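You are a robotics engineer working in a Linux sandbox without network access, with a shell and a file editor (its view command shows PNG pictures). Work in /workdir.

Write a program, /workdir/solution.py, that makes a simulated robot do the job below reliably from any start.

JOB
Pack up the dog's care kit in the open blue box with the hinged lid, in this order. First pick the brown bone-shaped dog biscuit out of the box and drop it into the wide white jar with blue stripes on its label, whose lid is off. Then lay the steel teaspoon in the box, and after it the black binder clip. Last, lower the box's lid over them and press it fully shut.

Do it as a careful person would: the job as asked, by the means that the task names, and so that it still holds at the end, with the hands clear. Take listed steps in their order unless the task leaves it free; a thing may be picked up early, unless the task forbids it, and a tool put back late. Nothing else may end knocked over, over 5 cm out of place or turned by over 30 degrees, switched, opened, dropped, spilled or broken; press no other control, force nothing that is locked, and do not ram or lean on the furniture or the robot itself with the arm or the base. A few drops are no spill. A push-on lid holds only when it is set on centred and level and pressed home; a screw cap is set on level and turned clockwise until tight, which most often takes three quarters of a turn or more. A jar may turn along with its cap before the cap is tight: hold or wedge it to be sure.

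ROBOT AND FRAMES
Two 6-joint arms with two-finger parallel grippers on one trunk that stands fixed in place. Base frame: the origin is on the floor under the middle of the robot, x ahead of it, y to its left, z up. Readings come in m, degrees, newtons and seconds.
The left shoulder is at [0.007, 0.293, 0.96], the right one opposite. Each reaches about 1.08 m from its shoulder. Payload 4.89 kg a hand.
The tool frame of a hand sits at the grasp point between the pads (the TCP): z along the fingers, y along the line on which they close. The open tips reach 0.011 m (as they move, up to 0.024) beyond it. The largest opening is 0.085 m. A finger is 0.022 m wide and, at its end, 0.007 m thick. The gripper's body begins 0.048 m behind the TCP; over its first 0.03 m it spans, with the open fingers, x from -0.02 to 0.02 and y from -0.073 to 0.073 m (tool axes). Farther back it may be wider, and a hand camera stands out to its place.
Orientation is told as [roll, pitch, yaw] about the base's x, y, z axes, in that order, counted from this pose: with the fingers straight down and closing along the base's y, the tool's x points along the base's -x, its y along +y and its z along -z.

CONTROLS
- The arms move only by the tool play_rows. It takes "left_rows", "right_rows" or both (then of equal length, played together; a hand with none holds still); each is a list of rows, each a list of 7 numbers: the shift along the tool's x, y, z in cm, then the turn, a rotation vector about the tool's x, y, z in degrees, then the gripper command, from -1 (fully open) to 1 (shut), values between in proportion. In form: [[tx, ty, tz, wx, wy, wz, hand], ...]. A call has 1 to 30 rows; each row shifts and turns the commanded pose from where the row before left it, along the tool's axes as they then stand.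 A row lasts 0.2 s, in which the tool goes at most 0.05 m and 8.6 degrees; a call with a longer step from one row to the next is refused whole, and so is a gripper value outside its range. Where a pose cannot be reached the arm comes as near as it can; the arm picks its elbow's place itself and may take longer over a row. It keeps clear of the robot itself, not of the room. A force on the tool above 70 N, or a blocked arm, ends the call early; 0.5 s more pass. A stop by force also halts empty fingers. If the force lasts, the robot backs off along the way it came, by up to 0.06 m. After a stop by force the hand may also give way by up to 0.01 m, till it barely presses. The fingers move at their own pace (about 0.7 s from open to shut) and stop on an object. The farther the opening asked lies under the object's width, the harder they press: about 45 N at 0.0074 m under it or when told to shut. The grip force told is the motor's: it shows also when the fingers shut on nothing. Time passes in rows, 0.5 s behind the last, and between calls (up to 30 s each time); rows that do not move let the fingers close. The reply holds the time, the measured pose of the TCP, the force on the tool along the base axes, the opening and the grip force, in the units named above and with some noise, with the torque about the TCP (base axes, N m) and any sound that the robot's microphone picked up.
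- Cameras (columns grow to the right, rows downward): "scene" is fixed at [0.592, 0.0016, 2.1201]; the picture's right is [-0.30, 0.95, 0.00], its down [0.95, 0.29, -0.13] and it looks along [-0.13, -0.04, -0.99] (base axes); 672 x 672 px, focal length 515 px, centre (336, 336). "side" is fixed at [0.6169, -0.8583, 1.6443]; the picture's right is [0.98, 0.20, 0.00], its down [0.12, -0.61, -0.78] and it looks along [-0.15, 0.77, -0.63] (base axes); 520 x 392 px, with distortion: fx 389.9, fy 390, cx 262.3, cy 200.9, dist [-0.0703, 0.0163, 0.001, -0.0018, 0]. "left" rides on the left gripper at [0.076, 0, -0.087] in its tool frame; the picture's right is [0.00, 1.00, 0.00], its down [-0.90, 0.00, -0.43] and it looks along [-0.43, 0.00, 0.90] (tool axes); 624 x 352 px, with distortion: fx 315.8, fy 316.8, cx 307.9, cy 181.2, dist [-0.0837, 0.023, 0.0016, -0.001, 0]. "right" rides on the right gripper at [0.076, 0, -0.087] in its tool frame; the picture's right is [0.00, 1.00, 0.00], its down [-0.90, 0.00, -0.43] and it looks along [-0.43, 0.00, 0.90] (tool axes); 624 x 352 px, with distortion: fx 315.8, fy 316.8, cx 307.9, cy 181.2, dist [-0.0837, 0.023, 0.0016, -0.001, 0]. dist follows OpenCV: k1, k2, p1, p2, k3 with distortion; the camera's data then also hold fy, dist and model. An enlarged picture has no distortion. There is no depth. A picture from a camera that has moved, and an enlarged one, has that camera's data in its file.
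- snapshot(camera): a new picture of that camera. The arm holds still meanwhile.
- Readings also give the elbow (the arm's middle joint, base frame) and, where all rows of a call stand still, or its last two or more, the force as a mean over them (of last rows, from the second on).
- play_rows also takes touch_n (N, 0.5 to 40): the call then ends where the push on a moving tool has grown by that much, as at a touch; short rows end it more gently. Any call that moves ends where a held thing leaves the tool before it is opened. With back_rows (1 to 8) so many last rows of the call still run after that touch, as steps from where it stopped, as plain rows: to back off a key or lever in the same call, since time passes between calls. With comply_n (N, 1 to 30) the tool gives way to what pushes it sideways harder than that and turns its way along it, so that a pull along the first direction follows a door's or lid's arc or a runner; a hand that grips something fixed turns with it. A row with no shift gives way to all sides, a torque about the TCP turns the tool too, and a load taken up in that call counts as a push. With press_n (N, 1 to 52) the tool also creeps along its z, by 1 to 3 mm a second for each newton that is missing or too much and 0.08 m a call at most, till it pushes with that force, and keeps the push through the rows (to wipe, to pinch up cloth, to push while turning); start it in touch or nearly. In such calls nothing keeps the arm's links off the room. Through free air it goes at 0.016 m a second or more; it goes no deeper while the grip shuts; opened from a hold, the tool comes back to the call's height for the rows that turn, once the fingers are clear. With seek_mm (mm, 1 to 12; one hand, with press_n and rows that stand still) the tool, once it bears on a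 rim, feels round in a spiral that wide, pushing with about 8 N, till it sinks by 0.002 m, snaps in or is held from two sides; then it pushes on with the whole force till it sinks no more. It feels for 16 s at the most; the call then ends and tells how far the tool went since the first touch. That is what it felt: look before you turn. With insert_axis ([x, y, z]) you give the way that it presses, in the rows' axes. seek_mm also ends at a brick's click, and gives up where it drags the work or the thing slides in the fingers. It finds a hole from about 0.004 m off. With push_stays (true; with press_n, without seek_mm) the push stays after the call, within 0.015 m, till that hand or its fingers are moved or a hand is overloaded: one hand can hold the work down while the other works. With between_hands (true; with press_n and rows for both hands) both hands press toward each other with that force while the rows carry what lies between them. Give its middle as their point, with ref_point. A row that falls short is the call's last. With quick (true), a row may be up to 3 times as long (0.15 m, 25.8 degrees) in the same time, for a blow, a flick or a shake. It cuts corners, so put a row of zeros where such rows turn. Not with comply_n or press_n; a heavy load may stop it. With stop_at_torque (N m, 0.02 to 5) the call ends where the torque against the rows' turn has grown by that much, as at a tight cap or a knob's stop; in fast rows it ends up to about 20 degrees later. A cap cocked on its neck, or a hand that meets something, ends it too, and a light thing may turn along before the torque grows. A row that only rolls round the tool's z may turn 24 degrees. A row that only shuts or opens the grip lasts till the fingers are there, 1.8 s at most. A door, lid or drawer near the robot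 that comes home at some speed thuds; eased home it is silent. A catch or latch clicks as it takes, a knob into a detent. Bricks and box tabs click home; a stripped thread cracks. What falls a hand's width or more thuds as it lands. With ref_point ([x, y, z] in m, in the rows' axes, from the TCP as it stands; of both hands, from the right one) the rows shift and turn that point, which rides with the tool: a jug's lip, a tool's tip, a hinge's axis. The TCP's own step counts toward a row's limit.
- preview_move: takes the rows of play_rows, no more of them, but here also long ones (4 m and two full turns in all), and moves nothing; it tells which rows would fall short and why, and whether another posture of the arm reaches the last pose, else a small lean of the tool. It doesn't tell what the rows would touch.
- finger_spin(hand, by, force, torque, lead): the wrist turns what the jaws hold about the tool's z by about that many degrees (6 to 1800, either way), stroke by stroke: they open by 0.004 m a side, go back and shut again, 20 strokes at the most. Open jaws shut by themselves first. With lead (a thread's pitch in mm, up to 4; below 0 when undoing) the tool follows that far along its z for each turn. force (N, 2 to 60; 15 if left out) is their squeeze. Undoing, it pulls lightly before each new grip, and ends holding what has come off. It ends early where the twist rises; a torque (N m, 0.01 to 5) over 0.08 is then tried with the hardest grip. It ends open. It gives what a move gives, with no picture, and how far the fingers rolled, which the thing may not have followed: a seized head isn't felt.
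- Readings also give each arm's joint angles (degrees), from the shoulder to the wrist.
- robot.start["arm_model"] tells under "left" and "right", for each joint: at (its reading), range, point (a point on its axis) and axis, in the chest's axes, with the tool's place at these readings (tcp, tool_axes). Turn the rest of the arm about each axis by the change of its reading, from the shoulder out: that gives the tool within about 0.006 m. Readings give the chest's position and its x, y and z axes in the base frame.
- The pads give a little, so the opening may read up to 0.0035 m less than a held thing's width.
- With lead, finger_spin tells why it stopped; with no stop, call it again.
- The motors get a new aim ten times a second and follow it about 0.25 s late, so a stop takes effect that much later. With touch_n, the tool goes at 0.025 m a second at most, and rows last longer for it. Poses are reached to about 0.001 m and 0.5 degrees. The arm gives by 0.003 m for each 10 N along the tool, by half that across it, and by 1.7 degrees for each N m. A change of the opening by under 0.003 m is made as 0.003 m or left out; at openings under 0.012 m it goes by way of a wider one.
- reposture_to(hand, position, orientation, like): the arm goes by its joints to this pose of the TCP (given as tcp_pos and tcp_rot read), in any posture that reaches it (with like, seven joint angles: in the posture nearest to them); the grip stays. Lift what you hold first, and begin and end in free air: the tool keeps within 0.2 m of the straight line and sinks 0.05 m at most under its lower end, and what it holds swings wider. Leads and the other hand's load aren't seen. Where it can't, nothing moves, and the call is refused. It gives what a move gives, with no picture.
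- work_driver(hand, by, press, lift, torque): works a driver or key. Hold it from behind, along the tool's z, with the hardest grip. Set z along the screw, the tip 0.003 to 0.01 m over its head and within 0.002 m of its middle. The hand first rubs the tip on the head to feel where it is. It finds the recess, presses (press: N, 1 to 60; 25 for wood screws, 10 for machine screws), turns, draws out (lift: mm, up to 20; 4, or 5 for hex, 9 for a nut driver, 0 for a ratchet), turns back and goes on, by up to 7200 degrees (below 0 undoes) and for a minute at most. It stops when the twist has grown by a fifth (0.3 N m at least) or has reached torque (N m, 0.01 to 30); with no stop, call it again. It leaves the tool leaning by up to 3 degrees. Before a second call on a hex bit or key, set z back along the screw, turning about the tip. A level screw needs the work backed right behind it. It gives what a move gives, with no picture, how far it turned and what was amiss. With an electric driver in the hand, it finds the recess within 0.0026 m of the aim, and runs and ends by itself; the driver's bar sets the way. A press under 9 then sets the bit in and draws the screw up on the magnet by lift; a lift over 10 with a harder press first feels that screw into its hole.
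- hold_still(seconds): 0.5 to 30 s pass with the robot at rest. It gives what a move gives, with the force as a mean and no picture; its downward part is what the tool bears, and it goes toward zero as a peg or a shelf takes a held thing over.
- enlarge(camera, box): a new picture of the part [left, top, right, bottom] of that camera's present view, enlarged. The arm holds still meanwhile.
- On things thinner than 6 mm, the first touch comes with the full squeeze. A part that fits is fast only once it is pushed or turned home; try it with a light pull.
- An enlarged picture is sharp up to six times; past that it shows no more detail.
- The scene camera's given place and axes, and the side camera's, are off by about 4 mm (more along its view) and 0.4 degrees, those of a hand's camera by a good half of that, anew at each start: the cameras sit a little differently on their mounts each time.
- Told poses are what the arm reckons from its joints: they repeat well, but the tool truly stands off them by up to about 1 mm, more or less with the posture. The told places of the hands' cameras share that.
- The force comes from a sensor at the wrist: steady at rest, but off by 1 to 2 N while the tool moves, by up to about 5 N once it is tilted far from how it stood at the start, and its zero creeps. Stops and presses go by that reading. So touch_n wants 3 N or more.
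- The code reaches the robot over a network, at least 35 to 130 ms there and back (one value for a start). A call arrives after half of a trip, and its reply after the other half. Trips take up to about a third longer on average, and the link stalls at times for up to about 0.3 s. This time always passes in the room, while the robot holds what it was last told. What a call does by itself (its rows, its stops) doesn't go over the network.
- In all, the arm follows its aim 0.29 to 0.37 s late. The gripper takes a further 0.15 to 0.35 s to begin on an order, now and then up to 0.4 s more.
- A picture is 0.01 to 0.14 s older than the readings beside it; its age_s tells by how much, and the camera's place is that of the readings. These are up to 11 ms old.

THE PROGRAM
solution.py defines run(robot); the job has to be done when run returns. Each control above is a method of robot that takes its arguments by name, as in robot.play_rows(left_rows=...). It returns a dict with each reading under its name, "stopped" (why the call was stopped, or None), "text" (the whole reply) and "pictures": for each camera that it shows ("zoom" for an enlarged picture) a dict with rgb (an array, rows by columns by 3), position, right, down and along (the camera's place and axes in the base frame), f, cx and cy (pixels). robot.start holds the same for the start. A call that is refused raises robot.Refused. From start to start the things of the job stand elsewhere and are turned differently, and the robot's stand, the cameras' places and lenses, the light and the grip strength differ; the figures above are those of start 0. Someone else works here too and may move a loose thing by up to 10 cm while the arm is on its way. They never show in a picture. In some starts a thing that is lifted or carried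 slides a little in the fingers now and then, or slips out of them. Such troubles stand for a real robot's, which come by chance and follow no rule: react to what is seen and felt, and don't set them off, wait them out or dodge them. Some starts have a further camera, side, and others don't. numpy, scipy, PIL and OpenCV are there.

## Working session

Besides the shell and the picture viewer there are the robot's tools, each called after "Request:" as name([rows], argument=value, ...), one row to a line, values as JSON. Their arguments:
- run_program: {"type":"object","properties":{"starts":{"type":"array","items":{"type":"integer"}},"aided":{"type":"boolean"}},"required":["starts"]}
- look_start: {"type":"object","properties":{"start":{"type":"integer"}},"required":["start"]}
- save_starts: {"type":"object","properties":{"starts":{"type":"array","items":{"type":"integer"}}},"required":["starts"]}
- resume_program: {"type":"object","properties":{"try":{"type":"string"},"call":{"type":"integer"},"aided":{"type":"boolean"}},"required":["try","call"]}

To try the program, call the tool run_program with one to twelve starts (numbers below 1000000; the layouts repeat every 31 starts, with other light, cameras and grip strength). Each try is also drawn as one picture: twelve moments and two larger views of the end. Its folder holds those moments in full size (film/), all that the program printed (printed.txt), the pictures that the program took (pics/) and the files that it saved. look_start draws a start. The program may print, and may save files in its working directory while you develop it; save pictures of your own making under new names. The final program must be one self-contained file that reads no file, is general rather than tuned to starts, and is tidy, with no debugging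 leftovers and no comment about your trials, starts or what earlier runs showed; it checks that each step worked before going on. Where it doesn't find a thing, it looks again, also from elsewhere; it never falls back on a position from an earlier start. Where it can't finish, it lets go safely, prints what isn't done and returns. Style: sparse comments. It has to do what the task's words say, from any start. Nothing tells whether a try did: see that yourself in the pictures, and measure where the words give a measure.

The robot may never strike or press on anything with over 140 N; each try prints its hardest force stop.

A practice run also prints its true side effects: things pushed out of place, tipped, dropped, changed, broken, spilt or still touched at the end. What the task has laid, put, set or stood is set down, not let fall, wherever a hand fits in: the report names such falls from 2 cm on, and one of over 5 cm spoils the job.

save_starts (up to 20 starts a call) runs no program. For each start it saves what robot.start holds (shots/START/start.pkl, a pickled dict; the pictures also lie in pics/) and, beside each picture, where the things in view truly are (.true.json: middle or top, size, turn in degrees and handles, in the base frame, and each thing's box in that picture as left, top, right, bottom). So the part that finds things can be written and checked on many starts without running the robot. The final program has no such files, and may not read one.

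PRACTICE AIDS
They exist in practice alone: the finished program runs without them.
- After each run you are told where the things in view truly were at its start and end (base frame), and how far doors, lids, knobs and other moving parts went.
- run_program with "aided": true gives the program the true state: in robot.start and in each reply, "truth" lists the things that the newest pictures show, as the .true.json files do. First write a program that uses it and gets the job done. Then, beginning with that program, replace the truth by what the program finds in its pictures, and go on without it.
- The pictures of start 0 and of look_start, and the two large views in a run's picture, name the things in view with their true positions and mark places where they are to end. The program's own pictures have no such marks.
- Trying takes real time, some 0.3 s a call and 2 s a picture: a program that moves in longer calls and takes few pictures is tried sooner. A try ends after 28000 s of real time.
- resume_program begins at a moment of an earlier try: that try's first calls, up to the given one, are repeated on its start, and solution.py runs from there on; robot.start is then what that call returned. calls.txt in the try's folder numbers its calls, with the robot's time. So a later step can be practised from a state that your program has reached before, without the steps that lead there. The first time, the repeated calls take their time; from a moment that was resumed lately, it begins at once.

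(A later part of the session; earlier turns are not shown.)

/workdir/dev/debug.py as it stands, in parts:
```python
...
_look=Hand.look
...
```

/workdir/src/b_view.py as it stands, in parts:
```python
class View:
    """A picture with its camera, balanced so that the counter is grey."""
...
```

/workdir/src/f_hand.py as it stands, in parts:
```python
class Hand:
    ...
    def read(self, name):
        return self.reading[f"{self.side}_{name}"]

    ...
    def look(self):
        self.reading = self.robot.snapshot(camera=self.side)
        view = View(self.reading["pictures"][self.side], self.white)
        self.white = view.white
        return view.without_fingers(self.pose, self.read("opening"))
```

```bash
                best = max(best, (sum(sorted(scores.values())[-2:]) / 2, spot), key=lambda pair: pair[0])
            if best[0] > 0.62 - 0.04 * len(views) and best[0] > 0.4:
                break
        if best[0] < 0.25:
            raise Missing(f"the {getattr(thing, 'name', thing)} was not found")
        scene.spots[thing] = best[1]
        return best[1]

    def sight(self, view, thing, spot, half=0.12):
        """The thing's spot in a close view, or None."""
        score, seen = self.scene.spot_in(view, thing, spot, half)
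        if score < (0.55 if thing is JAR else 0.33):
            return None
        self.scene.spots[thing] = seen
        return seen

    def view_of(self, hand, spot, opening=None):
        point = [*spot[:2], self.scene.floor(spot)]
        self.travel(hand, self.scene.vantage(point, 0, max(opening or 0, hand.asked)), opening)
        return self.look(hand)

    def find(self, thing, hand):
        """Looks closely where the thing was last; if it is not there, searches the counter."""
        spot, searched = self.scene.spots.get(thing), False
        for _ in range(4):
            if spot is None:
                spot, searched = self.search(thing, hand), True
            looker = hand if thing is BISCUIT and self.scene.box.contains(spot) else self.hand_for(spot)
            seen = self.sight(self.view_of(looker, spot, 0.05), thing, spot)
            if seen is not None:
                return looker, seen
            self.shunned += [spot] * searched
            spot = None
        raise Missing(f"the {thing.name} was not found")

    def pick(self, thing, hand, spot):
        scene = self.scene
        for _ in range(5):
            hold, _ = scene.plan_hold(thing, spot, hand.pose[5])
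            self.travel(hand, raised(hold.pose(spot, scene.floor(spot)), HOVER), hold.opening)
            before, spot = spot, self.sight(self.look(hand), thing, spot)
            if spot is None:
                raise Trouble(f"the {thing.name} is no longer under the hand")
            hold = replace(hold, turn=hold.turn + 180 * (abs(wrap(spot[2] - before[2])) > 90),
                           offset=hold.offset)
            if np.linalg.norm(spot[:2] - before[:2]) < 0.008 and abs(wrap(spot[2] - before[2], 180)) < 10:
                break
        else:
            raise Trouble(f"the {thing.name} was not seen twice in one place")
        pose = hold.pose(spot, scene.floor(spot))
        hand.move([raised(pose, HOVER - 0.005)], 0.02)
        touched = hand.feel_to(pose, 0.012)
        high = hand.pose[2] - pose[2]
        hand.rise(0.0015 + tip_reach(hold.width) - tip_reach(hold.opening))
        score, seen = scene.spot_in(self.look(hand), thing, spot, 0.012)
        if not touched or high > 0.008 or score < 0.15:
            raise Trouble(f"the fingers did not come down round the {thing.name}")
        hand.close_on(hold)
        scene.box.z += high / 2
        self.origin = scene.spots.pop(thing)
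        hand.rise(0.025)

    def check_load(self, hand, view):
        """Corrects the hold by how far the thing is seen to have slid along its length."""
        hold = hand.hold
        spot, bottom = hold.spot(hand.pose)
        ahead, aside = heading(spot[2]), heading(spot[2] + 90)
        score, seen = match(view, hold.thing, spot, 0.03, bottom + hold.thing.extent[3] / 2, 0.001, [spot[2]],
                            lambda xy: np.abs((xy - spot[:2]) @ aside) < 0.005)
        if score > 0.25:
            hand.hold = replace(hold, offset=hold.offset - (seen - spot)[:2] @ ahead)

    def jar_pose(self, hand):
        """The clearest pose with the held biscuit over the middle of the jar's mouth and the tips just inside it."""
        scene, options = self.scene, []
        obstacles = scene.obstacles(JAR)
        for yaw, lean in product(range(-120, 121, 30), (0, 10)):
            hold = replace(hand.hold, pitch=-lean * heading(yaw)[0], roll=-lean * heading(yaw)[1])
            pose = hold.pose(np.array([*scene.spots[JAR][:2], yaw - hold.turn]), scene.box.z + JAR_HEIGHT - 0.028)
            options.append((0.001 * abs(yaw) + 0.02 * lean, pose))
        return cheapest(options, lambda pose: (scene.crowding(obstacles, raised(pose, rise), hand.hold.opening + 0.008, 0.02)
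                                               for rise in (0, 0.035, 0.07)))[0]

    def drop_in_jar(self, hand):
        scene = self.scene
        for _ in range(5):
            before = scene.spots[JAR] if JAR in scene.spots else self.search(JAR, self.hands["left"])
            self.travel(hand, raised(self.jar_pose(hand), 0.065))
            view = self.look(hand)
            self.check_load(hand, view)
            if self.sight(view, JAR, before) is None:
                del scene.spots[JAR]
            elif np.linalg.norm(scene.spots[JAR] - before) < 0.012:
                pose = self.jar_pose(hand)
                self.travel(hand, raised(pose, 0.05))
                if not hand.move([pose], 0.004, touch_n=3.5):
                    break
                hand.rise(0.04)
        else:
            raise Trouble("the biscuit did not go into the jar's mouth")
        hand.release(hand.hold.width + 0.007)
        hand.play(np.zeros((3, 6)))
        hand.rise(0.06)

    def in_jar(self, hand):
        """Looks into the jar from two sides for something brown on its floor."""
        scene = self.scene
        for yaw in (0, 100):
            mouth = [*scene.spots[JAR][:2], scene.box.z + JAR_HEIGHT]
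            self.travel(hand, scene.vantage(mouth, yaw, 0.05, rises=(0.065, 0.1)), 0.05)
            view = self.look(hand)
            if self.sight(view, JAR, scene.spots[JAR]) is None:
                self.search(JAR, hand)
                continue
            inside = view.within([rounded(0.038, 0.038, 0.038, 0) + [*scene.spots[JAR][:2], mouth[2]]])
            rgb, valid, _ = inside.plan(scene.spots[JAR], 0.07, scene.box.z + 0.012, 0.002)
            if ndimage.binary_opening(valid & (brownness(rgb, 0.002) > 0.6), iterations=2).sum() * 0.002 ** 2 > 2e-4:
                return True
        return False

    def lay_in_box(self, hand):
        scene = self.scene
        for tries_left in range(4, -1, -1):
            spot, hold = scene.plan_berth(hand.hold, hand.pose[5])
            self.travel(hand, raised(hold.pose(spot, scene.floor(spot)), 0.06))
            hand.hold = replace(hand.hold, roll=hold.roll)
            view = self.look(hand)
            self.check_load(hand, view)
            if not self.refit_box([view]):
                continue
            spot, hold = scene.plan_berth(hand.hold, hand.pose[5])
            pose = replace(hold, opening=hand.hold.opening).pose(spot, scene.floor(spot))
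            self.travel(hand, raised(pose, 0.055))
            hand.feel_to(pose, 0.01)
            if hand.pose[2] - pose[2] > 0.006:
                hand.move([pose], 0.002, touch_n=7)
            if hand.pose[2] - pose[2] < 0.016:
                break
            hand.rise(0.03)
        else:
            raise Trouble(f"the {hand.hold.thing.name} did not reach the floor of the box")
        hand.rise(0.001)
        hand.release(hand.read("opening") + 0.009)
        hand.rise(0.05)
        scene.spots[hold.thing] = spot

    def lies_in_box(self, thing, spot):
        return self.scene.box.contains(thing.footprint(spot)).mean() > 0.97

    def move_biscuit(self):
        hand, scene = self.hands["right"], self.scene
        if not any(h.hold for h in self.hands.values()):
            if JAR not in scene.spots:
                self.search(JAR, hand)
            if self.handled and np.linalg.norm((scene.spots[BISCUIT] - scene.spots[JAR])[:2]) < 0.15 and self.in_jar(hand):
                return
            self.pick(BISCUIT, *self.find(BISCUIT, hand))
            self.handled = True
        hand = self.hand_for(scene.spots[JAR])
        self.drop_in_jar(hand)
        scene.spots[BISCUIT] = scene.spots[JAR]
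        if not self.in_jar(hand):
            raise Trouble("the biscuit is not seen in the jar")
        del scene.spots[BISCUIT]

    def pack(self, thing):
        if not any(h.hold for h in self.hands.values()):
            self.pick(thing, *self.find(thing, self.hands["left"]))
        hand = self.hand_for(self.origin)
        self.lay_in_box(hand)
        _, spot = self.find(thing, hand)
        if not self.lies_in_box(thing, spot):
            raise Trouble(f"the {thing.name} does not lie in the box")

    def fork(self, angle, side, back=0.0):
        """The open hand astride the lid's front edge: one finger pushes the lid, the other catches it."""
        box = self.scene.box
        lean = np.clip(90 - angle, 0, 50)
        (cos, sin), (lean_cos, lean_sin) = heading(angle), heading(lean)
        along, across = np.array([lean_sin, 0, -lean_cos]), np.array([lean_cos, 0, lean_sin])
        point = (Box.HINGE + Box.LIP * np.array([-cos, 0, sin])
                 + across * (FORK / 2 - np.interp(angle, (20, 70), (0.001, 0.01)))
                 + along * (np.interp(angle, (10, 60), (0.013, 0.03)) - tip_reach(FORK) - back))
        return np.array([*box.place(point), *-lean * heading(box.yaw + 90), box.yaw + 90 * side])

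    def lower_lid(self, hand, above):
        scene, side = self.scene, -SIDES[hand.side]
        self.travel(hand, self.fork(scene.box.angle, side, 0.06), FORK)
        self.refit_box([above, self.look(hand)], ("x", "y", "yaw", "angle"))
        start = scene.box.angle
        hand.move([self.fork(start, side, 0.045)], 0.02)
        if hand.move([self.fork(start, side)], 0.004, touch_n=4):
            hand.move([self.fork(start, side, 0.06)], 0.01)
            raise Trouble("a finger came down on the lid")
        hand.move([self.fork(angle, side) for angle in np.linspace(start, 7, 50)[1:]])
        scene.box.angle = 3
        hand.move([self.fork(7, side, 0.03)], 0.003)
        hand.move([self.fork(7, side, 0.08)], 0.02)

    def press_lid(self, hand):
        """Presses over the catch, harder and harder, till it clicks or the lid lies as low as a shut one."""
        box = self.scene.box
        pose = np.array([*box.place(np.array([-0.045, 0, Box.TOP + tip_reach(0)])), 0, 0, box.yaw])
        self.travel(hand, raised(pose, 0.04), 0)
        if not hand.feel_to(pose, 0.01, 4):
            raise Trouble("the lid was not felt")
        clicked = "click" in hand.reading["text"]
        for force in (10, 17, 25, 34, 43, 52):
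            if clicked:
                break
            hand.play(np.zeros((6, 6)), press_n=force)
            clicked = "click" in hand.reading["text"]
        hand.rise(0.015, 0.003)
        hand.feel_to(raised(pose, -0.008), 0.004, 4)
        high = hand.pose[2] - pose[2]
        hand.rise(0.04)
        if high > (0.004 if clicked else 0.002):
            raise Trouble(f"the lid stands {1000 * high:.0f} mm too high")

    def shut_lid(self):
        hand, scene = self.hands["left"], self.scene
        for _ in range(3):
            above = self.view_of(hand, np.array([scene.box.x, scene.box.y]), FORK)
            angles = [fit_box([above], replace(scene.box, angle=a), ("x", "y", "yaw")) for a in (scene.box.angle, 3, 45, 100)]
            scene.box = replace(scene.box, angle=max(angles, key=lambda pair: pair[1])[0].angle)
            self.refit_box([above])
            if scene.box.angle < 10:
                return self.press_lid(hand)
            self.lower_lid(hand, above)
        raise Trouble("the lid did not come down")

    def attempt(self, step):
        for tries_left in range(ATTEMPTS, -1, -1):
            try:
                return step()
            except Trouble as trouble:
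                if isinstance(trouble, Slip):
                    self.scene.spots[trouble.thing] = trouble.spot
                if not tries_left:
                    raise
                print(f"Trying again: {trouble}")

    def clear_hands(self):
        for hand in self.hands.values():
            if hand.hold:
                pose = hand.hold.pose(self.origin, self.scene.floor(self.origin))
                self.travel(hand, raised(pose, HOVER))
                hand.feel_to(pose, 0.01)
                hand.release(hand.hold.width + 0.01)
                hand.rise(HOVER)
            self.travel(hand, hand.home)


def run(robot):
    job = Job(robot)
    job.handled = False
    steps = [("find the box", job.survey), ("drop the biscuit into the jar", job.move_biscuit),
             ("lay the spoon in the box", lambda: job.pack(SPOON)), ("lay the clip in the box", lambda: job.pack(CLIP)),
             ("shut the lid", job.shut_lid)]
    try:
        while steps:
            job.attempt(steps[0][1])
            if len(steps) == 5:
                job.scene.spots[BISCUIT] = np.array([job.scene.box.x, job.scene.box.y, 0])
            steps.pop(0)
        print("Done: the biscuit is in the jar, the spoon and the clip are in the box, and its lid is shut.")
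    except Trouble as trouble:
        print(f"Stopped: {trouble}. Not done: {', '.join(name for name, _ in steps)}.")
    try:
        job.attempt(job.clear_hands)
    except Trouble as trouble:
        print(f"The hands are not clear: {trouble}.")
E
python3 - <<'E'
s=open('src/a_geom.py').read()
s=s.replace('''FULL_OPENING = 0.085
''','''FULL_OPENING = 0.085
MAX_YAW = 130
HOVER = 0.045
FORK = 0.052
ATTEMPTS = 6
''').replace('''def wrap(''','''class Missing(Trouble):
    """A thing was not seen from anywhere."""


class Slip(Trouble):
    def __init__(self, thing, spot):
        super().__init__(f"the {thing.name} slipped out of the fingers")
        self.thing, self.spot = thing, spot


def wrap(''')
open('src/a_geom.py','w').write(s)
E
cat > dev/debug.py <<'E'


# ---- debug wrapper (development only)
import time as _t, pickle as _pk, functools as _ft
_LOG=open('log.txt','w'); _D=[]; _JOB=[]
def _f(x):
    if isinstance(x,np.ndarray): return np.array2string(x,precision=4,suppress_small=True,max_line_width=200)
    if isinstance(x,(float,np.floating)): return '%.4f'%x
    if isinstance(x,Thing): return x.name
    if isinstance(x,Hand): return x.side
    if isinstance(x,View): return 'view'
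    if isinstance(x,Hold): return 'Hold(%s off %.3f turn %d op %.3f p %d r %d)'%(x.thing.name,x.offset,x.turn,x.opening,x.pitch,x.roll)
    if isinstance(x,Box): return 'Box(%.4f %.4f %.4f %.1f %.1f)'%(x.x,x.y,x.z,x.yaw,x.angle)
    if isinstance(x,(tuple,list)): return '('+', '.join(map(_f,x))+')'
    if callable(x): return 'fn'
    return str(x)
def _log(*a):
    t=max(h.reading['time'] for h in _JOB[0].hands.values()) if _JOB else 0
    _LOG.write('%.1f '%t+' '.join(map(_f,a))+'\n');_LOG.flush()
def _trace(owner,name,extra=None,args=True):
    f=owner[name] if isinstance(owner,dict) else getattr(owner,name)
    @_ft.wraps(f)
    def g(*a,**k):
        t=_t.process_time()
        try: r=f(*a,**k)
        except Trouble as e:
            _log(name,'RAISED',str(e));raise
        _log(name,*(a[0 if isinstance(owner,dict) else 1:] if args else ()),'->',r,*(extra(*a) if extra else ()),'[%.1fs]'%(_t.process_time()-t))
        return r
    if isinstance(owner,dict): owner[name]=g
    else: setattr(owner,name,g)
for _n in 'spot_in plan_hold plan_berth route vantage'.split(): _trace(Scene,_n)
_trace(globals(),'fit_box',args=False)
_hs=lambda h,*a:(h.side,h.pose,'op',h.read('opening'),h.read('grip_force'),'F',str(h.read('contact_force')),[l for l in h.reading['text'].split('\n') if l.startswith('heard')])
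for _n in 'move grip'.split(): _trace(Hand,_n,_hs,args=_n=='grip')
for _n in 'pick in_jar drop_in_jar lay_in_box lower_lid press_lid search'.split(): _trace(Job,_n)
_trace(Job,'check_load',lambda j,h,v:(h.hold,))
_look=Hand.look
def _l(h):
    v=_look(h);p=dict(h.reading['pictures'][h.side]);p['rgb']=cv2.imencode('.png',p['rgb'])[1]
    _D.append(dict(cam=h.side,pic=p,pose=h.pose,opening=h.read('opening'),white=h.white,time=h.reading['time'],truth=h.reading.get('truth')))
    _log('LOOK',len(_D)-1,h.side,*[(t['name'],np.array(t['centre']),t.get('yaw'),t.get('tilt')) for t in h.reading.get('truth') or [] if t['name'] in('dog biscuit','teaspoon','bag clip','chew jar') and 'centre' in t])
    return v
Hand.look=_l
_play=Hand.play
def _p(h,steps,**k):
    r=_play(h,steps,**k)
    if 'press_n' in k: _log('press',k['press_n'],*_hs(h))
    return r
Hand.play=_p
_init=Job.__init__
def _i(j,r): _init(j,r);_JOB.append(j)
Job.__init__=_i
_run=run
def run(robot):
    try: _run(robot)
    finally: _pk.dump(_D,open('views.pkl','wb'))
E
cat > build.sh <<'E'
#!/bin/bash
# ./build.sh [extra dev files appended after the program]
cd /workdir; cat src/[a-g]_*.py > src/sol.py; cat src/sol.py "$@" > solution.py; python3 -m py_compile solution.py
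E
chmod +x build.sh; ./build.sh dev/debug.py; wc -l src/sol.py
```

```text
1044 src/sol.py
```

Request:
run_program(starts=[32,37], aided=true)

```text
start 32: the program crashed; ended at 2 s after 2 calls; force stops 0; side effects: none; picture: runs/009_start32/film.png
truly, at the start (base frame, m): dog biscuit middle [0.57, -0.09, 0.925], turned 0.0 degrees; chew jar middle [0.481, -0.339, 0.966], turned -118.0 degrees; teaspoon middle [0.652, 0.11, 0.922], turned -81.0 degrees; lunch box top [0.57, -0.09, 0.919], turned -90.0 degrees; bag clip middle [0.586, 0.261, 0.923], turned 81.0 degrees; lunch box lid middle [0.682, -0.09, 1.025], turned to 105.0 degrees (shut 0.0, open 105.0); lunch box middle [0.57, -0.09, 0.936], turned -90.0 degrees
truly, at the end (base frame, m): dog biscuit middle [0.57, -0.09, 0.925], turned 0.0 degrees; chew jar middle [0.481, -0.339, 0.966], turned -118.0 degrees; teaspoon middle [0.652, 0.11, 0.922], turned -81.0 degrees; lunch box top [0.57, -0.09, 0.919], turned -90.0 degrees; bag clip middle [0.586, 0.261, 0.923], turned 81.0 degrees; lunch box lid middle [0.682, -0.09, 1.025], turned to 105.0 degrees (shut 0.0, open 105.0); treat pouch middle [0.585, 0.58, 1.005], turned -40.0 degrees; lid middle [0.7, 0.51, 1.014], turned 60.0 degrees; lunch box middle [0.57, -0.09, 0.936], turned -90.0 degrees; supplement bottle middle [0.725, 0.39, 0.965], turned -10.0 degrees; pill vial middle [0.7, 0.51, 0.966], turned 60.0 degrees
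truly, parts that move: lunch box lid turns from 0 (shut) to 105 (open) degrees: 105 at the start, 105 to 105 on the way, 105 at the end
Traceback (most recent call last):
  File "solution.py", line 1100, in run
    try: _run(robot)
         ~~~~^^^^^^^
  File "solution.py", line 1034, in run
    job.attempt(steps[0][1])
    ~~~~~~~~~~~^^^^^^^^^^^^^
  File "solution.py", line 1007, in attempt
    return step()
  File "solution.py", line 742, in survey
    views.append(self.look(hand))
                 ~~~~~~~~~^^^^^^
  File "solution.py", line 720, in look
    view = hand.look()
  File "solution.py", line 1084, in _l
    v=_look(h);p=dict(h.reading['pictures'][h.side]);p['rgb']=cv2.imencode('.png',p['rgb'])[1]
  File "solution.py", line 691, in look
    return view.without_fingers(self.pose, self.read("opening"))
                                ^^^^^^^^^
  File "solution.py", line 623, in pose
    axes = Rotation.from_euler("xyz", self.read("tcp_rot"), degrees=True).as_matrix() @ DOWN
                                      ~~~~~~~~~^^^^^^^^^^^
  File "solution.py", line 619, in read
    return self.reading[f"{self.side}_{name}"]
           ~~~~~~~~~~~~^^^^^^^^^^^^^^^^^^^^^^^
KeyError: 'left_tcp_rot'

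start 37: the program crashed; ended at 2 s after 2 calls; force stops 0; side effects: none; picture: runs/009_start37/film.png
truly, at the start (base frame, m): dog biscuit middle [0.62, -0.04, 0.925], turned 0.0 degrees; chew jar middle [0.717, -0.256, 0.966], turned -96.0 degrees; teaspoon middle [0.525, 0.218, 0.922], turned -16.0 degrees; lunch box top [0.62, -0.04, 0.919], turned -90.0 degrees; bag clip middle [0.788, 0.167, 0.923], turned -42.0 degrees; lunch box lid middle [0.732, -0.04, 1.025], turned to 105.0 degrees (shut 0.0, open 105.0)
truly, at the end (base frame, m): dog biscuit middle [0.62, -0.04, 0.925], turned 0.0 degrees; chew jar middle [0.717, -0.256, 0.966], turned -96.0 degrees; teaspoon middle [0.525, 0.218, 0.922], turned -16.0 degrees; lunch box top [0.62, -0.04, 0.919], turned -90.0 degrees; bag clip middle [0.788, 0.167, 0.923], turned -42.0 degrees; lunch box lid middle [0.732, -0.04, 1.025], turned to 105.0 degrees (shut 0.0, open 105.0)
truly, parts that move: lunch box lid turns from 0 (shut) to 105 (open) degrees: 105 at the start, 105 to 105 on the way, 105 at the end
Traceback (most recent call last):
  File "solution.py", line 1100, in run
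    try: _run(robot)
         ~~~~^^^^^^^
  File "solution.py", line 1034, in run
    job.attempt(steps[0][1])
    ~~~~~~~~~~~^^^^^^^^^^^^^
  File "solution.py", line 1007, in attempt
    return step()
  File "solution.py", line 742, in survey
    views.append(self.look(hand))
                 ~~~~~~~~~^^^^^^
  File "solution.py", line 720, in look
    view = hand.look()
  File "solution.py", line 1084, in _l
    v=_look(h);p=dict(h.reading['pictures'][h.side]);p['rgb']=cv2.imencode('.png',p['rgb'])[1]
  File "solution.py", line 691, in look
    return view.without_fingers(self.pose, self.read("opening"))
                                ^^^^^^^^^
  File "solution.py", line 623, in pose
    axes = Rotation.from_euler("xyz", self.read("tcp_rot"), degrees=True).as_matrix() @ DOWN
                                      ~~~~~~~~~^^^^^^^^^^^
  File "solution.py", line 619, in read
    return self.reading[f"{self.side}_{name}"]
           ~~~~~~~~~~~~^^^^^^^^^^^^^^^^^^^^^^^
KeyError: 'left_tcp_rot'
```

```bash
cd /workdir; python3 - <<'E'
s=open('src/f_hand.py').read()
s=s.replace('''        self.reading = self.robot.snapshot(camera=self.side)
        view = View(self.reading["pictures"][self.side], self.white)
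''','''        view = View(self.robot.snapshot(camera=self.side)["pictures"][self.side], self.white)
''')
open('src/f_hand.py','w').write(s)
s=open('dev/debug.py').read()
s=s.replace("v=_look(h);p=dict(h.reading['pictures'][h.side])","v=_look(h);R=_LAST[0];p=dict(R['pictures'][h.side])").replace("truth=h.reading.get('truth')","truth=R.get('truth')").replace("for t in h.reading.get('truth')","for t in R.get('truth')")
s=s.replace('''def run(robot):
''','''_LAST=[None]
class _R:
    def __init__(s,r): s.r=r
    def __getattr__(s,n): return getattr(s.r,n)
    def snapshot(s,**k):
        _LAST[0]=s.r.snapshot(**k);return _LAST[0]
def run(robot):
    robot=_R(robot)
''')
open('dev/debug.py','w').write(s)
E
./build.sh dev/debug.py; wc -l src/*.py
```

```text
  119 src/a_geom.py
   85 src/b_view.py
  104 src/c_box.py
  131 src/d_things.py
  167 src/e_scene.py
   84 src/f_hand.py
  353 src/g_job.py
 1043 src/sol.py
 2086 total
```

Request:
run_program(starts=[32], aided=true)

```text
start 32: the program ran to its end; ended at 508 s after 265 calls; force stops 1, the hardest at 74 N; side effects: none; picture: runs/010_start32/film.png
truly, at the start (base frame, m): dog biscuit middle [0.57, -0.09, 0.925], turned 0.0 degrees; chew jar middle [0.481, -0.339, 0.966], turned -118.0 degrees; teaspoon middle [0.652, 0.11, 0.922], turned -81.0 degrees; lunch box top [0.57, -0.09, 0.919], turned -90.0 degrees; bag clip middle [0.586, 0.261, 0.923], turned 81.0 degrees; lunch box lid middle [0.682, -0.09, 1.025], turned to 105.0 degrees (shut 0.0, open 105.0); lunch box middle [0.57, -0.09, 0.936], turned -90.0 degrees
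truly, at the end (base frame, m): dog biscuit middle [0.482, -0.344, 0.925], turned 3.0 degrees; chew jar middle [0.481, -0.339, 0.966], turned -118.0 degrees; teaspoon middle [0.549, -0.079, 0.926], turned -95.0 degrees; lunch box top [0.57, -0.09, 0.919], turned -90.0 degrees; bag clip middle [0.588, -0.092, 0.927], turned -179.0 degrees; lunch box lid middle [0.682, -0.09, 1.025], turned to 105.0 degrees (shut 0.0, open 105.0); lid middle [0.681, 0.508, 1.014], turned 31.0 degrees; treat pouch middle [0.584, 0.58, 1.004]; pill vial middle [0.681, 0.508, 0.966], turned 31.0 degrees; supplement bottle middle [0.725, 0.39, 0.965], turned -10.0 degrees
truly, parts that move: lunch box lid turns from 0 (shut) to 105 (open) degrees: 105 at the start, 105 to 105 on the way, 105 at the end; pill drawer slides from 0 (shut) to 410 (open) mm: 0 at the start, 0 to 0 on the way, 0 at the end; turntable tray turns from 0 (shut) to 360 (open) degrees: 0 at the start, 0 to 0 on the way, 0 at the end
Trying again: the spoon did not reach the floor of the box
Trying again: the spoon did not reach the floor of the box
Trying again: the spoon did not reach the floor of the box
Trying again: the spoon did not reach the floor of the box
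Trying again: the spoon did not reach the floor of the box
Trying again: the spoon did not reach the floor of the box
Trying again: the clip does not lie in the box
Trying again: the hand fell short of its goal
Trying again: stopped in row 3 (left hand): the force on the tool passed its limit at 74 N (the readings are from after the stop); the commanded pose is now the measured one
Trying again: stopped in row 9 (right hand): the arm was blocked (hand on something outside); the commanded pose is now the measured one
Trying again: the clip is no longer under the hand
Trying again: stopped in row 26 (right hand): the arm was blocked; the commanded pose is now the measured one
Stopped: stopped in row 1 (right hand): the arm was blocked (hand on something outside); the commanded pose is now the measured one. Not done: lay the clip in the box, shut the lid.
```

```bash
cd /workdir; cut -c1-230 runs/010_start32/log.txt | head -120
```

```text
2.1 move -> False left [  0.4201   0.3508   1.2699  -0.1012 -15.      -0.0132] op 0.0853 0.1000 F [0.0, -0.8, 0.1] () [0.0s]
2.1 LOOK 0 left (dog biscuit, [ 0.57  -0.09   0.925], 0.0000, 0) (chew jar, [ 0.481 -0.339  0.966], -118.0000, 0) (teaspoon, [0.652 0.11  0.922], -81.0000, 0) (bag clip, [0.586 0.261 0.923], 81.0000, 0)
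4.1 move -> False right [  0.4197  -0.3502   1.2703   0.0491 -14.9002  -0.1869] op 0.0853 0.1000 F [0.7, 0.1, -0.9] () [0.0s]
4.1 LOOK 1 right (dog biscuit, [ 0.57  -0.09   0.925], 0.0000, 0) (chew jar, [ 0.481 -0.339  0.966], -118.0000, 0) (teaspoon, [0.652 0.11  0.922], -81.0000, 0) (bag clip, [0.586 0.261 0.923], 81.0000, 0)
4.1 fit_box -> (Box(0.5747 -0.0915 0.9116 -0.2 103.8), 0.9627) [0.4s]
4.1 fit_box -> (Box(0.5748 -0.0913 0.9116 -0.2 103.6), 0.9628) [0.2s]
4.1 LOOK 2 right (dog biscuit, [ 0.57  -0.09   0.925], 0.0000, 0) (chew jar, [ 0.481 -0.339  0.966], -118.0000, 0) (teaspoon, [0.652 0.11  0.922], -81.0000, 0) (bag clip, [0.586 0.261 0.923], 81.0000, 0)
4.1 spot_in view jar [0.63 0.  ] (0.2100, 0.7000) () -> (0.8787, [ 0.483  -0.3415  0.    ]) [0.9s]
4.1 spot_in view jar [0.63 0.  ] (0.2100, 0.7000) () -> (0.9183, [ 0.4785 -0.355   0.    ]) [0.8s]
4.1 spot_in view jar [ 0.483  -0.3415  0.    ] 0.0160 -> (0.9341, [ 0.479  -0.3545  0.    ]) [0.0s]
4.1 spot_in view jar [ 0.4785 -0.355   0.    ] 0.0160 -> (0.8735, [ 0.4835 -0.3425  0.    ]) [0.0s]
4.1 search jar right -> [ 0.483  -0.3415  0.    ] [1.8s]
4.1 vantage (0.5748, -0.0913, 0.9156) 0 0.0850 -> [ 0.5748 -0.0913  1.0556  0.      0.      0.    ] [0.0s]
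8.0 grip 0.0500 -> None right [  0.4196  -0.3499   1.2702  -0.0262 -15.      -0.1   ] op 0.0505 0.1000 F [0.9, 0.4, -0.7] () [0.0s]
8.0 route [  0.4196  -0.3499   1.2702  -0.0262 -15.      -0.1   ] [ 0.5748 -0.0913  1.0556  0.      0.      0.    ] 0.0505 None -> ([ 0.5748 -0.0913  1.0556  0.      0.      0.    ]) [0.0s]
11.6 move -> False right [ 0.5749 -0.0911  1.0561  0.1    -0.0002 -0.1   ] op 0.0505 0.0000 F [-0.1, -0.2, 0.0] () [0.0s]
11.6 LOOK 3 right (dog biscuit, [ 0.57  -0.09   0.925], 0.0000, 0) (chew jar, [ 0.481 -0.339  0.966], -118.0000, 0) (teaspoon, [0.652 0.11  0.922], -81.0000, 0) (bag clip, [0.586 0.261 0.923], 81.0000, 0)
11.6 spot_in view biscuit [ 0.5748 -0.0913  0.    ] 0.1200 -> (0.8783, [   0.5738   -0.0913 -180.    ]) [0.6s]
11.6 plan_hold biscuit [   0.5738   -0.0913 -180.    ] -0.1000 -> (Hold(biscuit off 0.000 turn 180 op 0.045 p 0 r 0), 0.0000) [0.0s]
14.3 grip 0.0450 -> None right [ 0.5743 -0.0906  1.055   0.1002  0.0998 -0.1001] op 0.0453 0.0000 F [0.0, 0.0, 0.1] () [0.0s]
14.3 route [ 0.5743 -0.0906  1.055   0.1002  0.0998 -0.1001] [ 0.5738 -0.0913  0.9826  0.      0.      0.    ] 0.0453 None -> ([ 0.5738 -0.0913  0.9826  0.      0.      0.    ]) [0.0s]
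15.5 move -> False right [ 0.5741 -0.0916  0.9834 -0.2993 -0.1021  0.3997] op 0.0453 0.0000 F [0.3, 0.4, 0.6] () [0.0s]
15.5 LOOK 4 right (dog biscuit, [ 0.57  -0.09   0.925], 0.0000, 0) (chew jar, [ 0.481 -0.339  0.966], -118.0000, 0) (teaspoon, [0.652 0.11  0.922], -81.0000, 0) (bag clip, [0.586 0.261 0.923], 81.0000, 0)
15.5 spot_in view biscuit [   0.5738   -0.0913 -180.    ] 0.1200 -> (0.8636, [   0.5738   -0.0913 -180.    ]) [0.7s]
17.3 move -> False right [ 0.5741 -0.0914  0.9767  0.001   0.3    -0.2   ] op 0.0453 0.0000 F [0.1, -0.3, 0.5] () [0.0s]
19.0 move -> False right [ 0.5741 -0.0911  0.9562  0.1995 -0.3003 -0.0995] op 0.0453 0.0000 F [-0.1, 0.2, 0.4] () [0.0s]
21.7 move -> True right [ 0.5739 -0.0912  0.9405  0.0993 -0.4002 -0.0997] op 0.0453 0.6000 F [0.0, 0.2, 1.0] () [0.0s]
22.6 move -> False right [ 0.5736 -0.0911  0.944   0.0993 -0.4002 -0.0997] op 0.0453 0.0000 F [-0.3, 0.1, 0.0] () [0.0s]
22.6 LOOK 5 right (dog biscuit, [ 0.57  -0.09   0.925], 0.0000, 0) (chew jar, [ 0.481 -0.339  0.966], -118.0000, 0) (teaspoon, [0.652 0.11  0.922], -81.0000, 0) (bag clip, [0.586 0.261 0.923], 81.0000, 0)
22.6 spot_in view biscuit [   0.5738   -0.0913 -180.    ] 0.0120 -> (0.7791, [   0.5738   -0.0913 -180.    ]) [0.3s]
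24.6 grip 0.0260 -> None right [ 0.5736 -0.0911  0.9442  0.0993 -0.4002 -0.0997] op 0.0279 8.9000 F [0.3, 0.3, 0.0] () [0.0s]
27.2 move -> False right [ 0.5739 -0.091   0.9694  0.0993 -0.4002 -0.0997] op 0.0279 9.3000 F [0.0, 0.0, -0.2] () [0.0s]
27.2 pick biscuit right [   0.5738   -0.0913 -180.    ] -> None [1.3s]
27.2 route [ 0.5739 -0.091   0.9694  0.0993 -0.4002 -0.0997] [ 0.483  -0.3415  1.0769  0.      0.      0.    ] 0.0279 Hold(biscuit off 0.000 turn 180 op 0.028 p 0 r 0) -> ([ 0.5739 -0.091   1.0744  0.0993 -0.4002 -0.0997], [ 0.483
31.4 move -> False right [ 0.4841 -0.3424  1.077  -0.0021  0.3     0.4   ] op 0.0279 9.1000 F [-0.2, 0.5, -0.1] () [0.0s]
31.4 LOOK 6 right (dog biscuit, [ 0.48  -0.342  1.058], 0.0000, 1) (chew jar, [ 0.481 -0.339  0.966], -118.0000, 0) (teaspoon, [0.652 0.11  0.922], -81.0000, 0) (bag clip, [0.586 0.261 0.923], 81.0000, 0)
31.4 check_load right view -> None Hold(biscuit off -0.004 turn 180 op 0.028 p 0 r 0) [0.0s]
31.4 spot_in view jar [ 0.483  -0.3415  0.    ] 0.1200 -> (0.7042, [ 0.4815 -0.343   0.    ]) [0.2s]
31.4 route [ 0.4841 -0.3424  1.077  -0.0021  0.3     0.4   ] [ 0.4855 -0.343   1.0619  0.      0.      0.    ] 0.0279 Hold(biscuit off -0.004 turn 180 op 0.028 p 0 r 0) -> ([ 0.4855 -0.343   1.0619  0.      0.      0.    ]) [0.0s]
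32.8 move -> False right [ 0.4858 -0.3426  1.0618  0.0005  0.3    -0.1   ] op 0.0279 8.7000 F [0.1, 0.2, 0.6] () [0.0s]
36.1 move -> False right [ 0.4861 -0.3428  1.0125  0.0995 -0.3002 -0.0997] op 0.0279 8.8000 F [-0.2, 0.5, 0.0] () [0.0s]
37.2 grip 0.0350 -> None right [ 0.4861 -0.3428  1.0125  0.0993 -0.4002 -0.0997] op 0.0357 0.0000 F [-0.1, 0.3, 0.3] () [0.0s]
40.6 move -> False right [ 0.4862 -0.343   1.0729  0.0993 -0.4002 -0.0997] op 0.0357 0.0000 F [-0.1, -0.3, -0.3] () [0.0s]
40.6 drop_in_jar right -> None [0.5s]
40.6 vantage (0.4815, -0.3430, 1.0160) 0 0.0500 -> [ 0.4815 -0.343   1.101   0.      0.      0.    ] [0.0s]
40.6 route [ 0.4862 -0.343   1.0729  0.0993 -0.4002 -0.0997] [ 0.4815 -0.343   1.101   0.      0.      0.    ] 0.0357 None -> ([ 0.4815 -0.343   1.101   0.      0.      0.    ]) [0.0s]
41.5 move -> False right [ 0.4813 -0.343   1.1006  0.0002  0.1    -0.1   ] op 0.0357 0.1000 F [0.1, -0.1, -0.7] () [0.0s]
42.9 grip 0.0500 -> None right [ 0.4816 -0.343   1.101   0.0002  0.1    -0.1   ] op 0.0505 0.1000 F [0.1, -0.2, -0.4] () [0.0s]
42.9 LOOK 7 right (dog biscuit, [ 0.482 -0.344  0.925], 3.0000, 0) (chew jar, [ 0.481 -0.339  0.966], -118.0000, 0) (teaspoon, [0.652 0.11  0.922], -81.0000, 0) (bag clip, [0.586 0.261 0.923], 81.0000, 0)
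42.9 spot_in view jar [ 0.4815 -0.343   0.    ] 0.1200 -> (0.8519, [ 0.4815 -0.343   0.    ]) [0.2s]
42.9 in_jar right -> True [0.3s]
42.9 LOOK 8 left (dog biscuit, [ 0.482 -0.344  0.925], 3.0000, 0) (chew jar, [ 0.481 -0.339  0.966], -118.0000, 0) (teaspoon, [0.652 0.11  0.922], -81.0000, 0) (bag clip, [0.586 0.261 0.923], 81.0000, 0)
42.9 spot_in view spoon [0.63 0.  ] (0.2100, 0.7000) () -> (0.7060, [  0.653   0.11  -79.5  ]) [3.6s]
42.9 spot_in view spoon [0.63 0.  ] (0.2100, 0.7000) () -> (0.7876, [  0.649   0.099 -81.   ]) [3.7s]
42.9 spot_in view spoon [  0.653   0.11  -79.5  ] 0.0160 -> (0.7876, [  0.649   0.099 -81.   ]) [0.6s]
42.9 spot_in view spoon [  0.649   0.099 -81.   ] 0.0160 -> (0.7060, [  0.653   0.11  -79.5  ]) [0.6s]
42.9 search spoon left -> [  0.653   0.11  -79.5  ] [8.8s]
42.9 vantage (0.6530, 0.1100, 0.9130) 0 0.0850 -> [0.653 0.11  1.053 0.    0.    0.   ] [0.0s]
42.9 route [ 0.4816 -0.343   1.101   0.0002  0.1    -0.1   ] [  0.42  -0.35   1.27   0.   -15.     0.  ] 0.0505 None -> ([  0.42  -0.35   1.27   0.   -15.     0.  ]) [0.0s]
53.9 move -> False right [  0.4206  -0.3497   1.2706   0.0527 -15.0999   0.2   ] op 0.0505 0.0000 F [1.3, 0.4, -1.2] () [0.0s]
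55.6 grip 0.0500 -> None left [  0.4196   0.3504   1.2698   0.1012 -15.       0.0132] op 0.0505 0.1000 F [0.0, -0.1, 0.5] () [0.0s]
55.6 route [  0.4196   0.3504   1.2698   0.1012 -15.       0.0132] [0.653 0.11  1.053 0.    0.    0.   ] 0.0505 None -> ([0.653 0.11  1.053 0.    0.    0.   ]) [0.0s]
59.2 move -> False left [ 0.6531  0.1098  1.0539  0.1002 -0.0998  0.1001] op 0.0505 0.0000 F [0.0, 0.1, 0.9] () [0.0s]
59.2 LOOK 9 left (dog biscuit, [ 0.482 -0.344  0.925], 3.0000, 0) (chew jar, [ 0.481 -0.339  0.966], -118.0000, 0) (teaspoon, [0.652 0.11  0.922], -81.0000, 0) (bag clip, [0.586 0.261 0.923], 81.0000, 0)
59.2 spot_in view spoon [  0.653   0.11  -79.5  ] 0.1200 -> (0.7121, [  0.651   0.114 -79.5  ]) [1.6s]
59.2 plan_hold spoon [  0.651   0.114 -79.5  ] 0.1001 -> (Hold(spoon off -0.008 turn 0 op 0.024 p 0 r 0), 0.0000) [0.0s]
63.4 grip 0.0240 -> None left [ 0.6531  0.1098  1.0538  0.1002 -0.0998  0.1001] op 0.0245 0.0000 F [0.1, 0.0, 0.7] () [0.0s]
63.4 route [ 0.6531  0.1098  1.0538  0.1002 -0.0998  0.1001] [  0.6495   0.1219   0.9822   0.       0.     -79.5   ] 0.0245 None -> ([  0.6495   0.1219   0.9822   0.       0.     -79.5   ]) [0.0s]
66.2 move -> False left [  0.6495   0.1212   0.9806  -0.0361   0.1967 -79.6   ] op 0.0245 0.1000 F [0.2, -0.3, 1.1] () [0.0s]
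66.2 LOOK 10 left (dog biscuit, [ 0.482 -0.344  0.925], 3.0000, 0) (chew jar, [ 0.481 -0.339  0.966], -118.0000, 0) (teaspoon, [0.652 0.11  0.922], -81.0000, 0) (bag clip, [0.586 0.261 0.923], 81.0000, 0)
66.2 spot_in view spoon [  0.651   0.114 -79.5  ] 0.1200 -> (0.7304, [  0.654   0.109 -81.   ]) [1.0s]
68.2 move -> False left [  0.6528   0.1169   0.9775  -0.0306   0.1976 -81.2   ] op 0.0245 0.0000 F [0.7, -0.5, 0.2] () [0.0s]
69.9 move -> False left [  0.6527   0.1168   0.9555  -0.2796  -0.1477 -80.5997] op 0.0245 0.1000 F [0.5, 0.1, 1.4] () [0.0s]
72.8 move -> True left [  0.6531   0.1164   0.9389   0.0619  -0.3952 -81.1   ] op 0.0245 0.5000 F [0.3, 0.0, 1.6] () [0.0s]
73.7 move -> False left [  0.6529   0.1167   0.941    0.0619  -0.3952 -81.1   ] op 0.0245 0.0000 F [0.1, -0.6, 1.3] () [0.0s]
73.7 LOOK 11 left (dog biscuit, [ 0.482 -0.344  0.925], 3.0000, 0) (chew jar, [ 0.481 -0.339  0.966], -118.0000, 0) (teaspoon, [0.652 0.11  0.922], -81.0000, 0) (bag clip, [0.586 0.261 0.923], 81.0000, 0)
73.7 spot_in view spoon [  0.654   0.109 -81.   ] 0.0120 -> (0.7220, [  0.654   0.111 -81.   ]) [0.4s]
75.8 grip 0.0000 -> None left [  0.653    0.1167   0.9409   0.0619  -0.3952 -81.1   ] op 0.0068 31.2000 F [0.0, -0.6, 1.4] () [0.0s]
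78.4 move -> False left [  0.6527   0.1169   0.9658   0.0619  -0.3952 -81.1   ] op 0.0068 31.2000 F [0.0, 0.2, -0.3] () [0.0s]
78.4 pick spoon left [  0.651   0.114 -79.5  ] -> None [1.7s]
78.4 plan_berth Hold(spoon off -0.008 turn 0 op 0.007 p 0 r 0) -81.1000 -> ([  0.5568  -0.0913 269.8155], Hold(spoon off -0.008 turn 0 op 0.016 p 0 r 0)) [0.1s]
78.4 route [  0.6527   0.1169   0.9658   0.0619  -0.3952 -81.1   ] [  0.5568  -0.0833   1.0023   0.       0.     -90.1845] 0.0068 Hold(spoon off -0.008 turn 0 op 0.007 p 0 r 0) -> ([  0.6527   0.1169   1.0108   0.0619  -0.3952 -81
82.6 move -> False left [  0.557   -0.0831   1.0024   0.2995   0.3005 -89.8992] op 0.0068 31.4000 F [-0.4, -0.1, -0.2] () [0.0s]
82.6 LOOK 12 left (dog biscuit, [ 0.482 -0.344  0.925], 3.0000, 0) (chew jar, [ 0.481 -0.339  0.966], -118.0000, 0) (teaspoon, [ 0.557 -0.09   0.983], -91.0000, 7) (bag clip, [0.586 0.261 0.923], 81.0000, 0)
82.6 check_load left view -> None Hold(spoon off -0.008 turn 0 op 0.007 p 0 r 0) [0.1s]
82.6 fit_box -> (Box(0.5680 -0.0721 0.9139 -3.7 103.6), 0.9363) [0.1s]
82.6 plan_berth Hold(spoon off -0.008 turn 0 op 0.007 p 0 r 0) -89.8992 -> ([  0.55    -0.071  266.2773], Hold(spoon off -0.008 turn 0 op 0.016 p 0 r 0)) [0.1s]
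82.6 route [  0.557   -0.0831   1.0024   0.2995   0.3005 -89.8992] [  0.5505  -0.063    1.0023   0.       0.     -93.7227] 0.0068 Hold(spoon off -0.008 turn 0 op 0.007 p 0 r 0) -> ([  0.5505  -0.063    1.0023   0.       0.     -93
84.0 move -> False left [  0.5511  -0.0624   1.0011  -0.0068  -0.0998 -93.9   ] op 0.0068 30.5000 F [0.2, -0.2, 0.2] () [0.0s]
84.0 LOOK 13 left (dog biscuit, [ 0.482 -0.344  0.925], 3.0000, 0) (chew jar, [ 0.481 -0.339  0.966], -118.0000, 0) (teaspoon, [ 0.55  -0.069  0.982], -95.0000, 6) (bag clip, [0.586 0.261 0.923], 81.0000, 0)
84.0 check_load left view -> None Hold(spoon off -0.008 turn 0 op 0.007 p 0 r 0) [0.1s]
84.0 fit_box -> (Box(0.5702 -0.0881 0.9139 -0.5 103.6), 0.9178) [0.2s]
84.0 plan_berth Hold(spoon off -0.008 turn 0 op 0.007 p 0 r 0) -93.9000 -> ([  0.5522  -0.088  269.4991], Hold(spoon off -0.008 turn 0 op 0.016 p 0 r 0)) [0.1s]
84.0 route [  0.5511  -0.0624   1.0011  -0.0068  -0.0998 -93.9   ] [  0.5522  -0.08     1.0023   0.       0.     -90.5009] 0.0068 Hold(spoon off -0.008 turn 0 op 0.007 p 0 r 0) -> ([  0.5522  -0.08     1.0023   0.       0.     -90
85.4 move -> False left [  0.5516  -0.0803   1.003   -0.1      0.0012 -90.7   ] op 0.0068 31.0000 F [0.0, 0.0, -0.3] () [0.0s]
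85.4 LOOK 14 left (dog biscuit, [ 0.482 -0.344  0.925], 3.0000, 0) (chew jar, [ 0.481 -0.339  0.966], -118.0000, 0) (teaspoon, [ 0.551 -0.087  0.984], -92.0000, 6) (bag clip, [0.586 0.261 0.923], 81.0000, 0)
85.4 check_load left view -> None Hold(spoon off -0.008 turn 0 op 0.007 p 0 r 0) [0.1s]
85.4 fit_box -> (Box(0.5692 -0.0547 0.9139 -4.1 103.6), 0.9329) [0.1s]
85.4 plan_berth Hold(spoon off -0.008 turn 0 op 0.007 p 0 r 0) -90.7000 -> ([  0.5513  -0.0534 265.9168], Hold(spoon off -0.008 turn 0 op 0.016 p 0 r 0)) [0.1s]
85.4 route [  0.5516  -0.0803   1.003   -0.1      0.0012 -90.7   ] [  0.5518  -0.0454   1.0023   0.       0.     -94.0832] 0.0068 Hold(spoon off -0.008 turn 0 op 0.007 p 0 r 0) -> ([  0.5516  -0.0803   1.003   -0.1      0.0012 -90
87.2 move -> False left [  0.5525  -0.0454   1.0021   0.0932  -0.1064 -93.8001] op 0.0068 30.7000 F [-0.2, -0.5, -0.2] () [0.0s]
87.2 LOOK 15 left (dog biscuit, [ 0.482 -0.344  0.925], 3.0000, 0) (chew jar, [ 0.481 -0.339  0.966], -118.0000, 0) (teaspoon, [ 0.552 -0.052  0.983], -95.0000, 6) (bag clip, [0.586 0.261 0.923], 81.0000, 0)
87.2 check_load left view -> None Hold(spoon off -0.008 turn 0 op 0.007 p 0 r 0) [0.1s]
87.2 fit_box -> (Box(0.5748 -0.0888 0.9139 -0.2 103.6), 0.9099) [0.1s]
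87.2 plan_berth Hold(spoon off -0.008 turn 0 op 0.007 p 0 r 0) -93.8001 -> ([  0.5568  -0.0887 269.7956], Hold(spoon off -0.008 turn 0 op 0.016 p 0 r 0)) [0.1s]
87.2 route [  0.5525  -0.0454   1.0021   0.0932  -0.1064 -93.8001] [  0.5568  -0.0807   1.0023   0.       0.     -90.2044] 0.0068 Hold(spoon off -0.008 turn 0 op 0.007 p 0 r 0) -> ([  0.5525  -0.0454   1.0171   0.0932  -0.1064 -93
89.1 move -> False left [  0.557   -0.0808   1.0024  -0.0993   0.1007 -90.4001] op 0.0068 30.8000 F [0.7, 0.1, 0.8] () [0.0s]
89.1 LOOK 16 left (dog biscuit, [ 0.482 -0.344  0.925], 3.0000, 0) (chew jar, [ 0.481 -0.339  0.966], -118.0000, 0) (teaspoon, [ 0.557 -0.087  0.984], -92.0000, 6) (bag clip, [0.586 0.261 0.923], 81.0000, 0)
89.1 check_load left view -> None Hold(spoon off -0.008 turn 0 op 0.007 p 0 r 0) [0.1s]
89.1 fit_box -> (Box(0.5692 -0.0588 0.9139 -3.7 103.6), 0.9361) [0.1s]
89.1 lay_in_box RAISED the spoon did not reach the floor of the box
89.1 plan_berth Hold(spoon off -0.008 turn 0 op 0.007 p 0 r 0) -90.4001 -> ([  0.5512  -0.0576 266.2537], Hold(spoon off -0.008 turn 0 op 0.016 p 0 r 0)) [0.1s]
89.1 route [  0.557   -0.0808   1.0024  -0.0993   0.1007 -90.4001] [  0.5518  -0.0496   1.0023   0.       0.     -93.7463] 0.0068 Hold(spoon off -0.008 turn 0 op 0.007 p 0 r 0) -> ([  0.557   -0.0808   1.0024  -0.0993   0.1007 -90
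90.9 move -> False left [  0.551   -0.0499   1.0024  -0.0935   0.1061 -93.6001] op 0.0068 31.1000 F [1.2, -1.3, 0.3] () [0.0s]
90.9 LOOK 17 left (dog biscuit, [ 0.482 -0.344  0.925], 3.0000, 0) (chew jar, [ 0.481 -0.339  0.966], -118.0000, 0) (teaspoon, [ 0.55  -0.057  0.983], -95.0000, 6) (bag clip, [0.586 0.261 0.923], 81.0000, 0)
90.9 check_load left view -> None Hold(spoon off -0.008 turn 0 op 0.007 p 0 r 0) [0.1s]
90.9 fit_box -> (Box(0.5708 -0.0885 0.9139 -0.2 103.6), 0.9111) [0.1s]
90.9 plan_berth Hold(spoon off -0.008 turn 0 op 0.007 p 0 r 0) -93.6001 -> ([  0.5528  -0.0884 269.7617], Hold(spoon off -0.008 turn 0 op 0.016 p 0 r 0)) [0.1s]
90.9 route [  0.551   -0.0499   1.0024  -0.0935   0.1061 -93.6001] [  0.5528  -0.0804   1.0023   0.       0.     -90.2383] 0.0068 Hold(spoon off -0.008 turn 0 op 0.007 p 0 r 0) -> ([  0.551   -0.0499   1.0024  -0.0935   0.1061 -93
92.7 move -> False left [  0.5528  -0.0807   1.0017  -0.0993   0.1007 -90.4001] op 0.0068 30.8000 F [0.5, 0.1, 0.1] () [0.0s]
```

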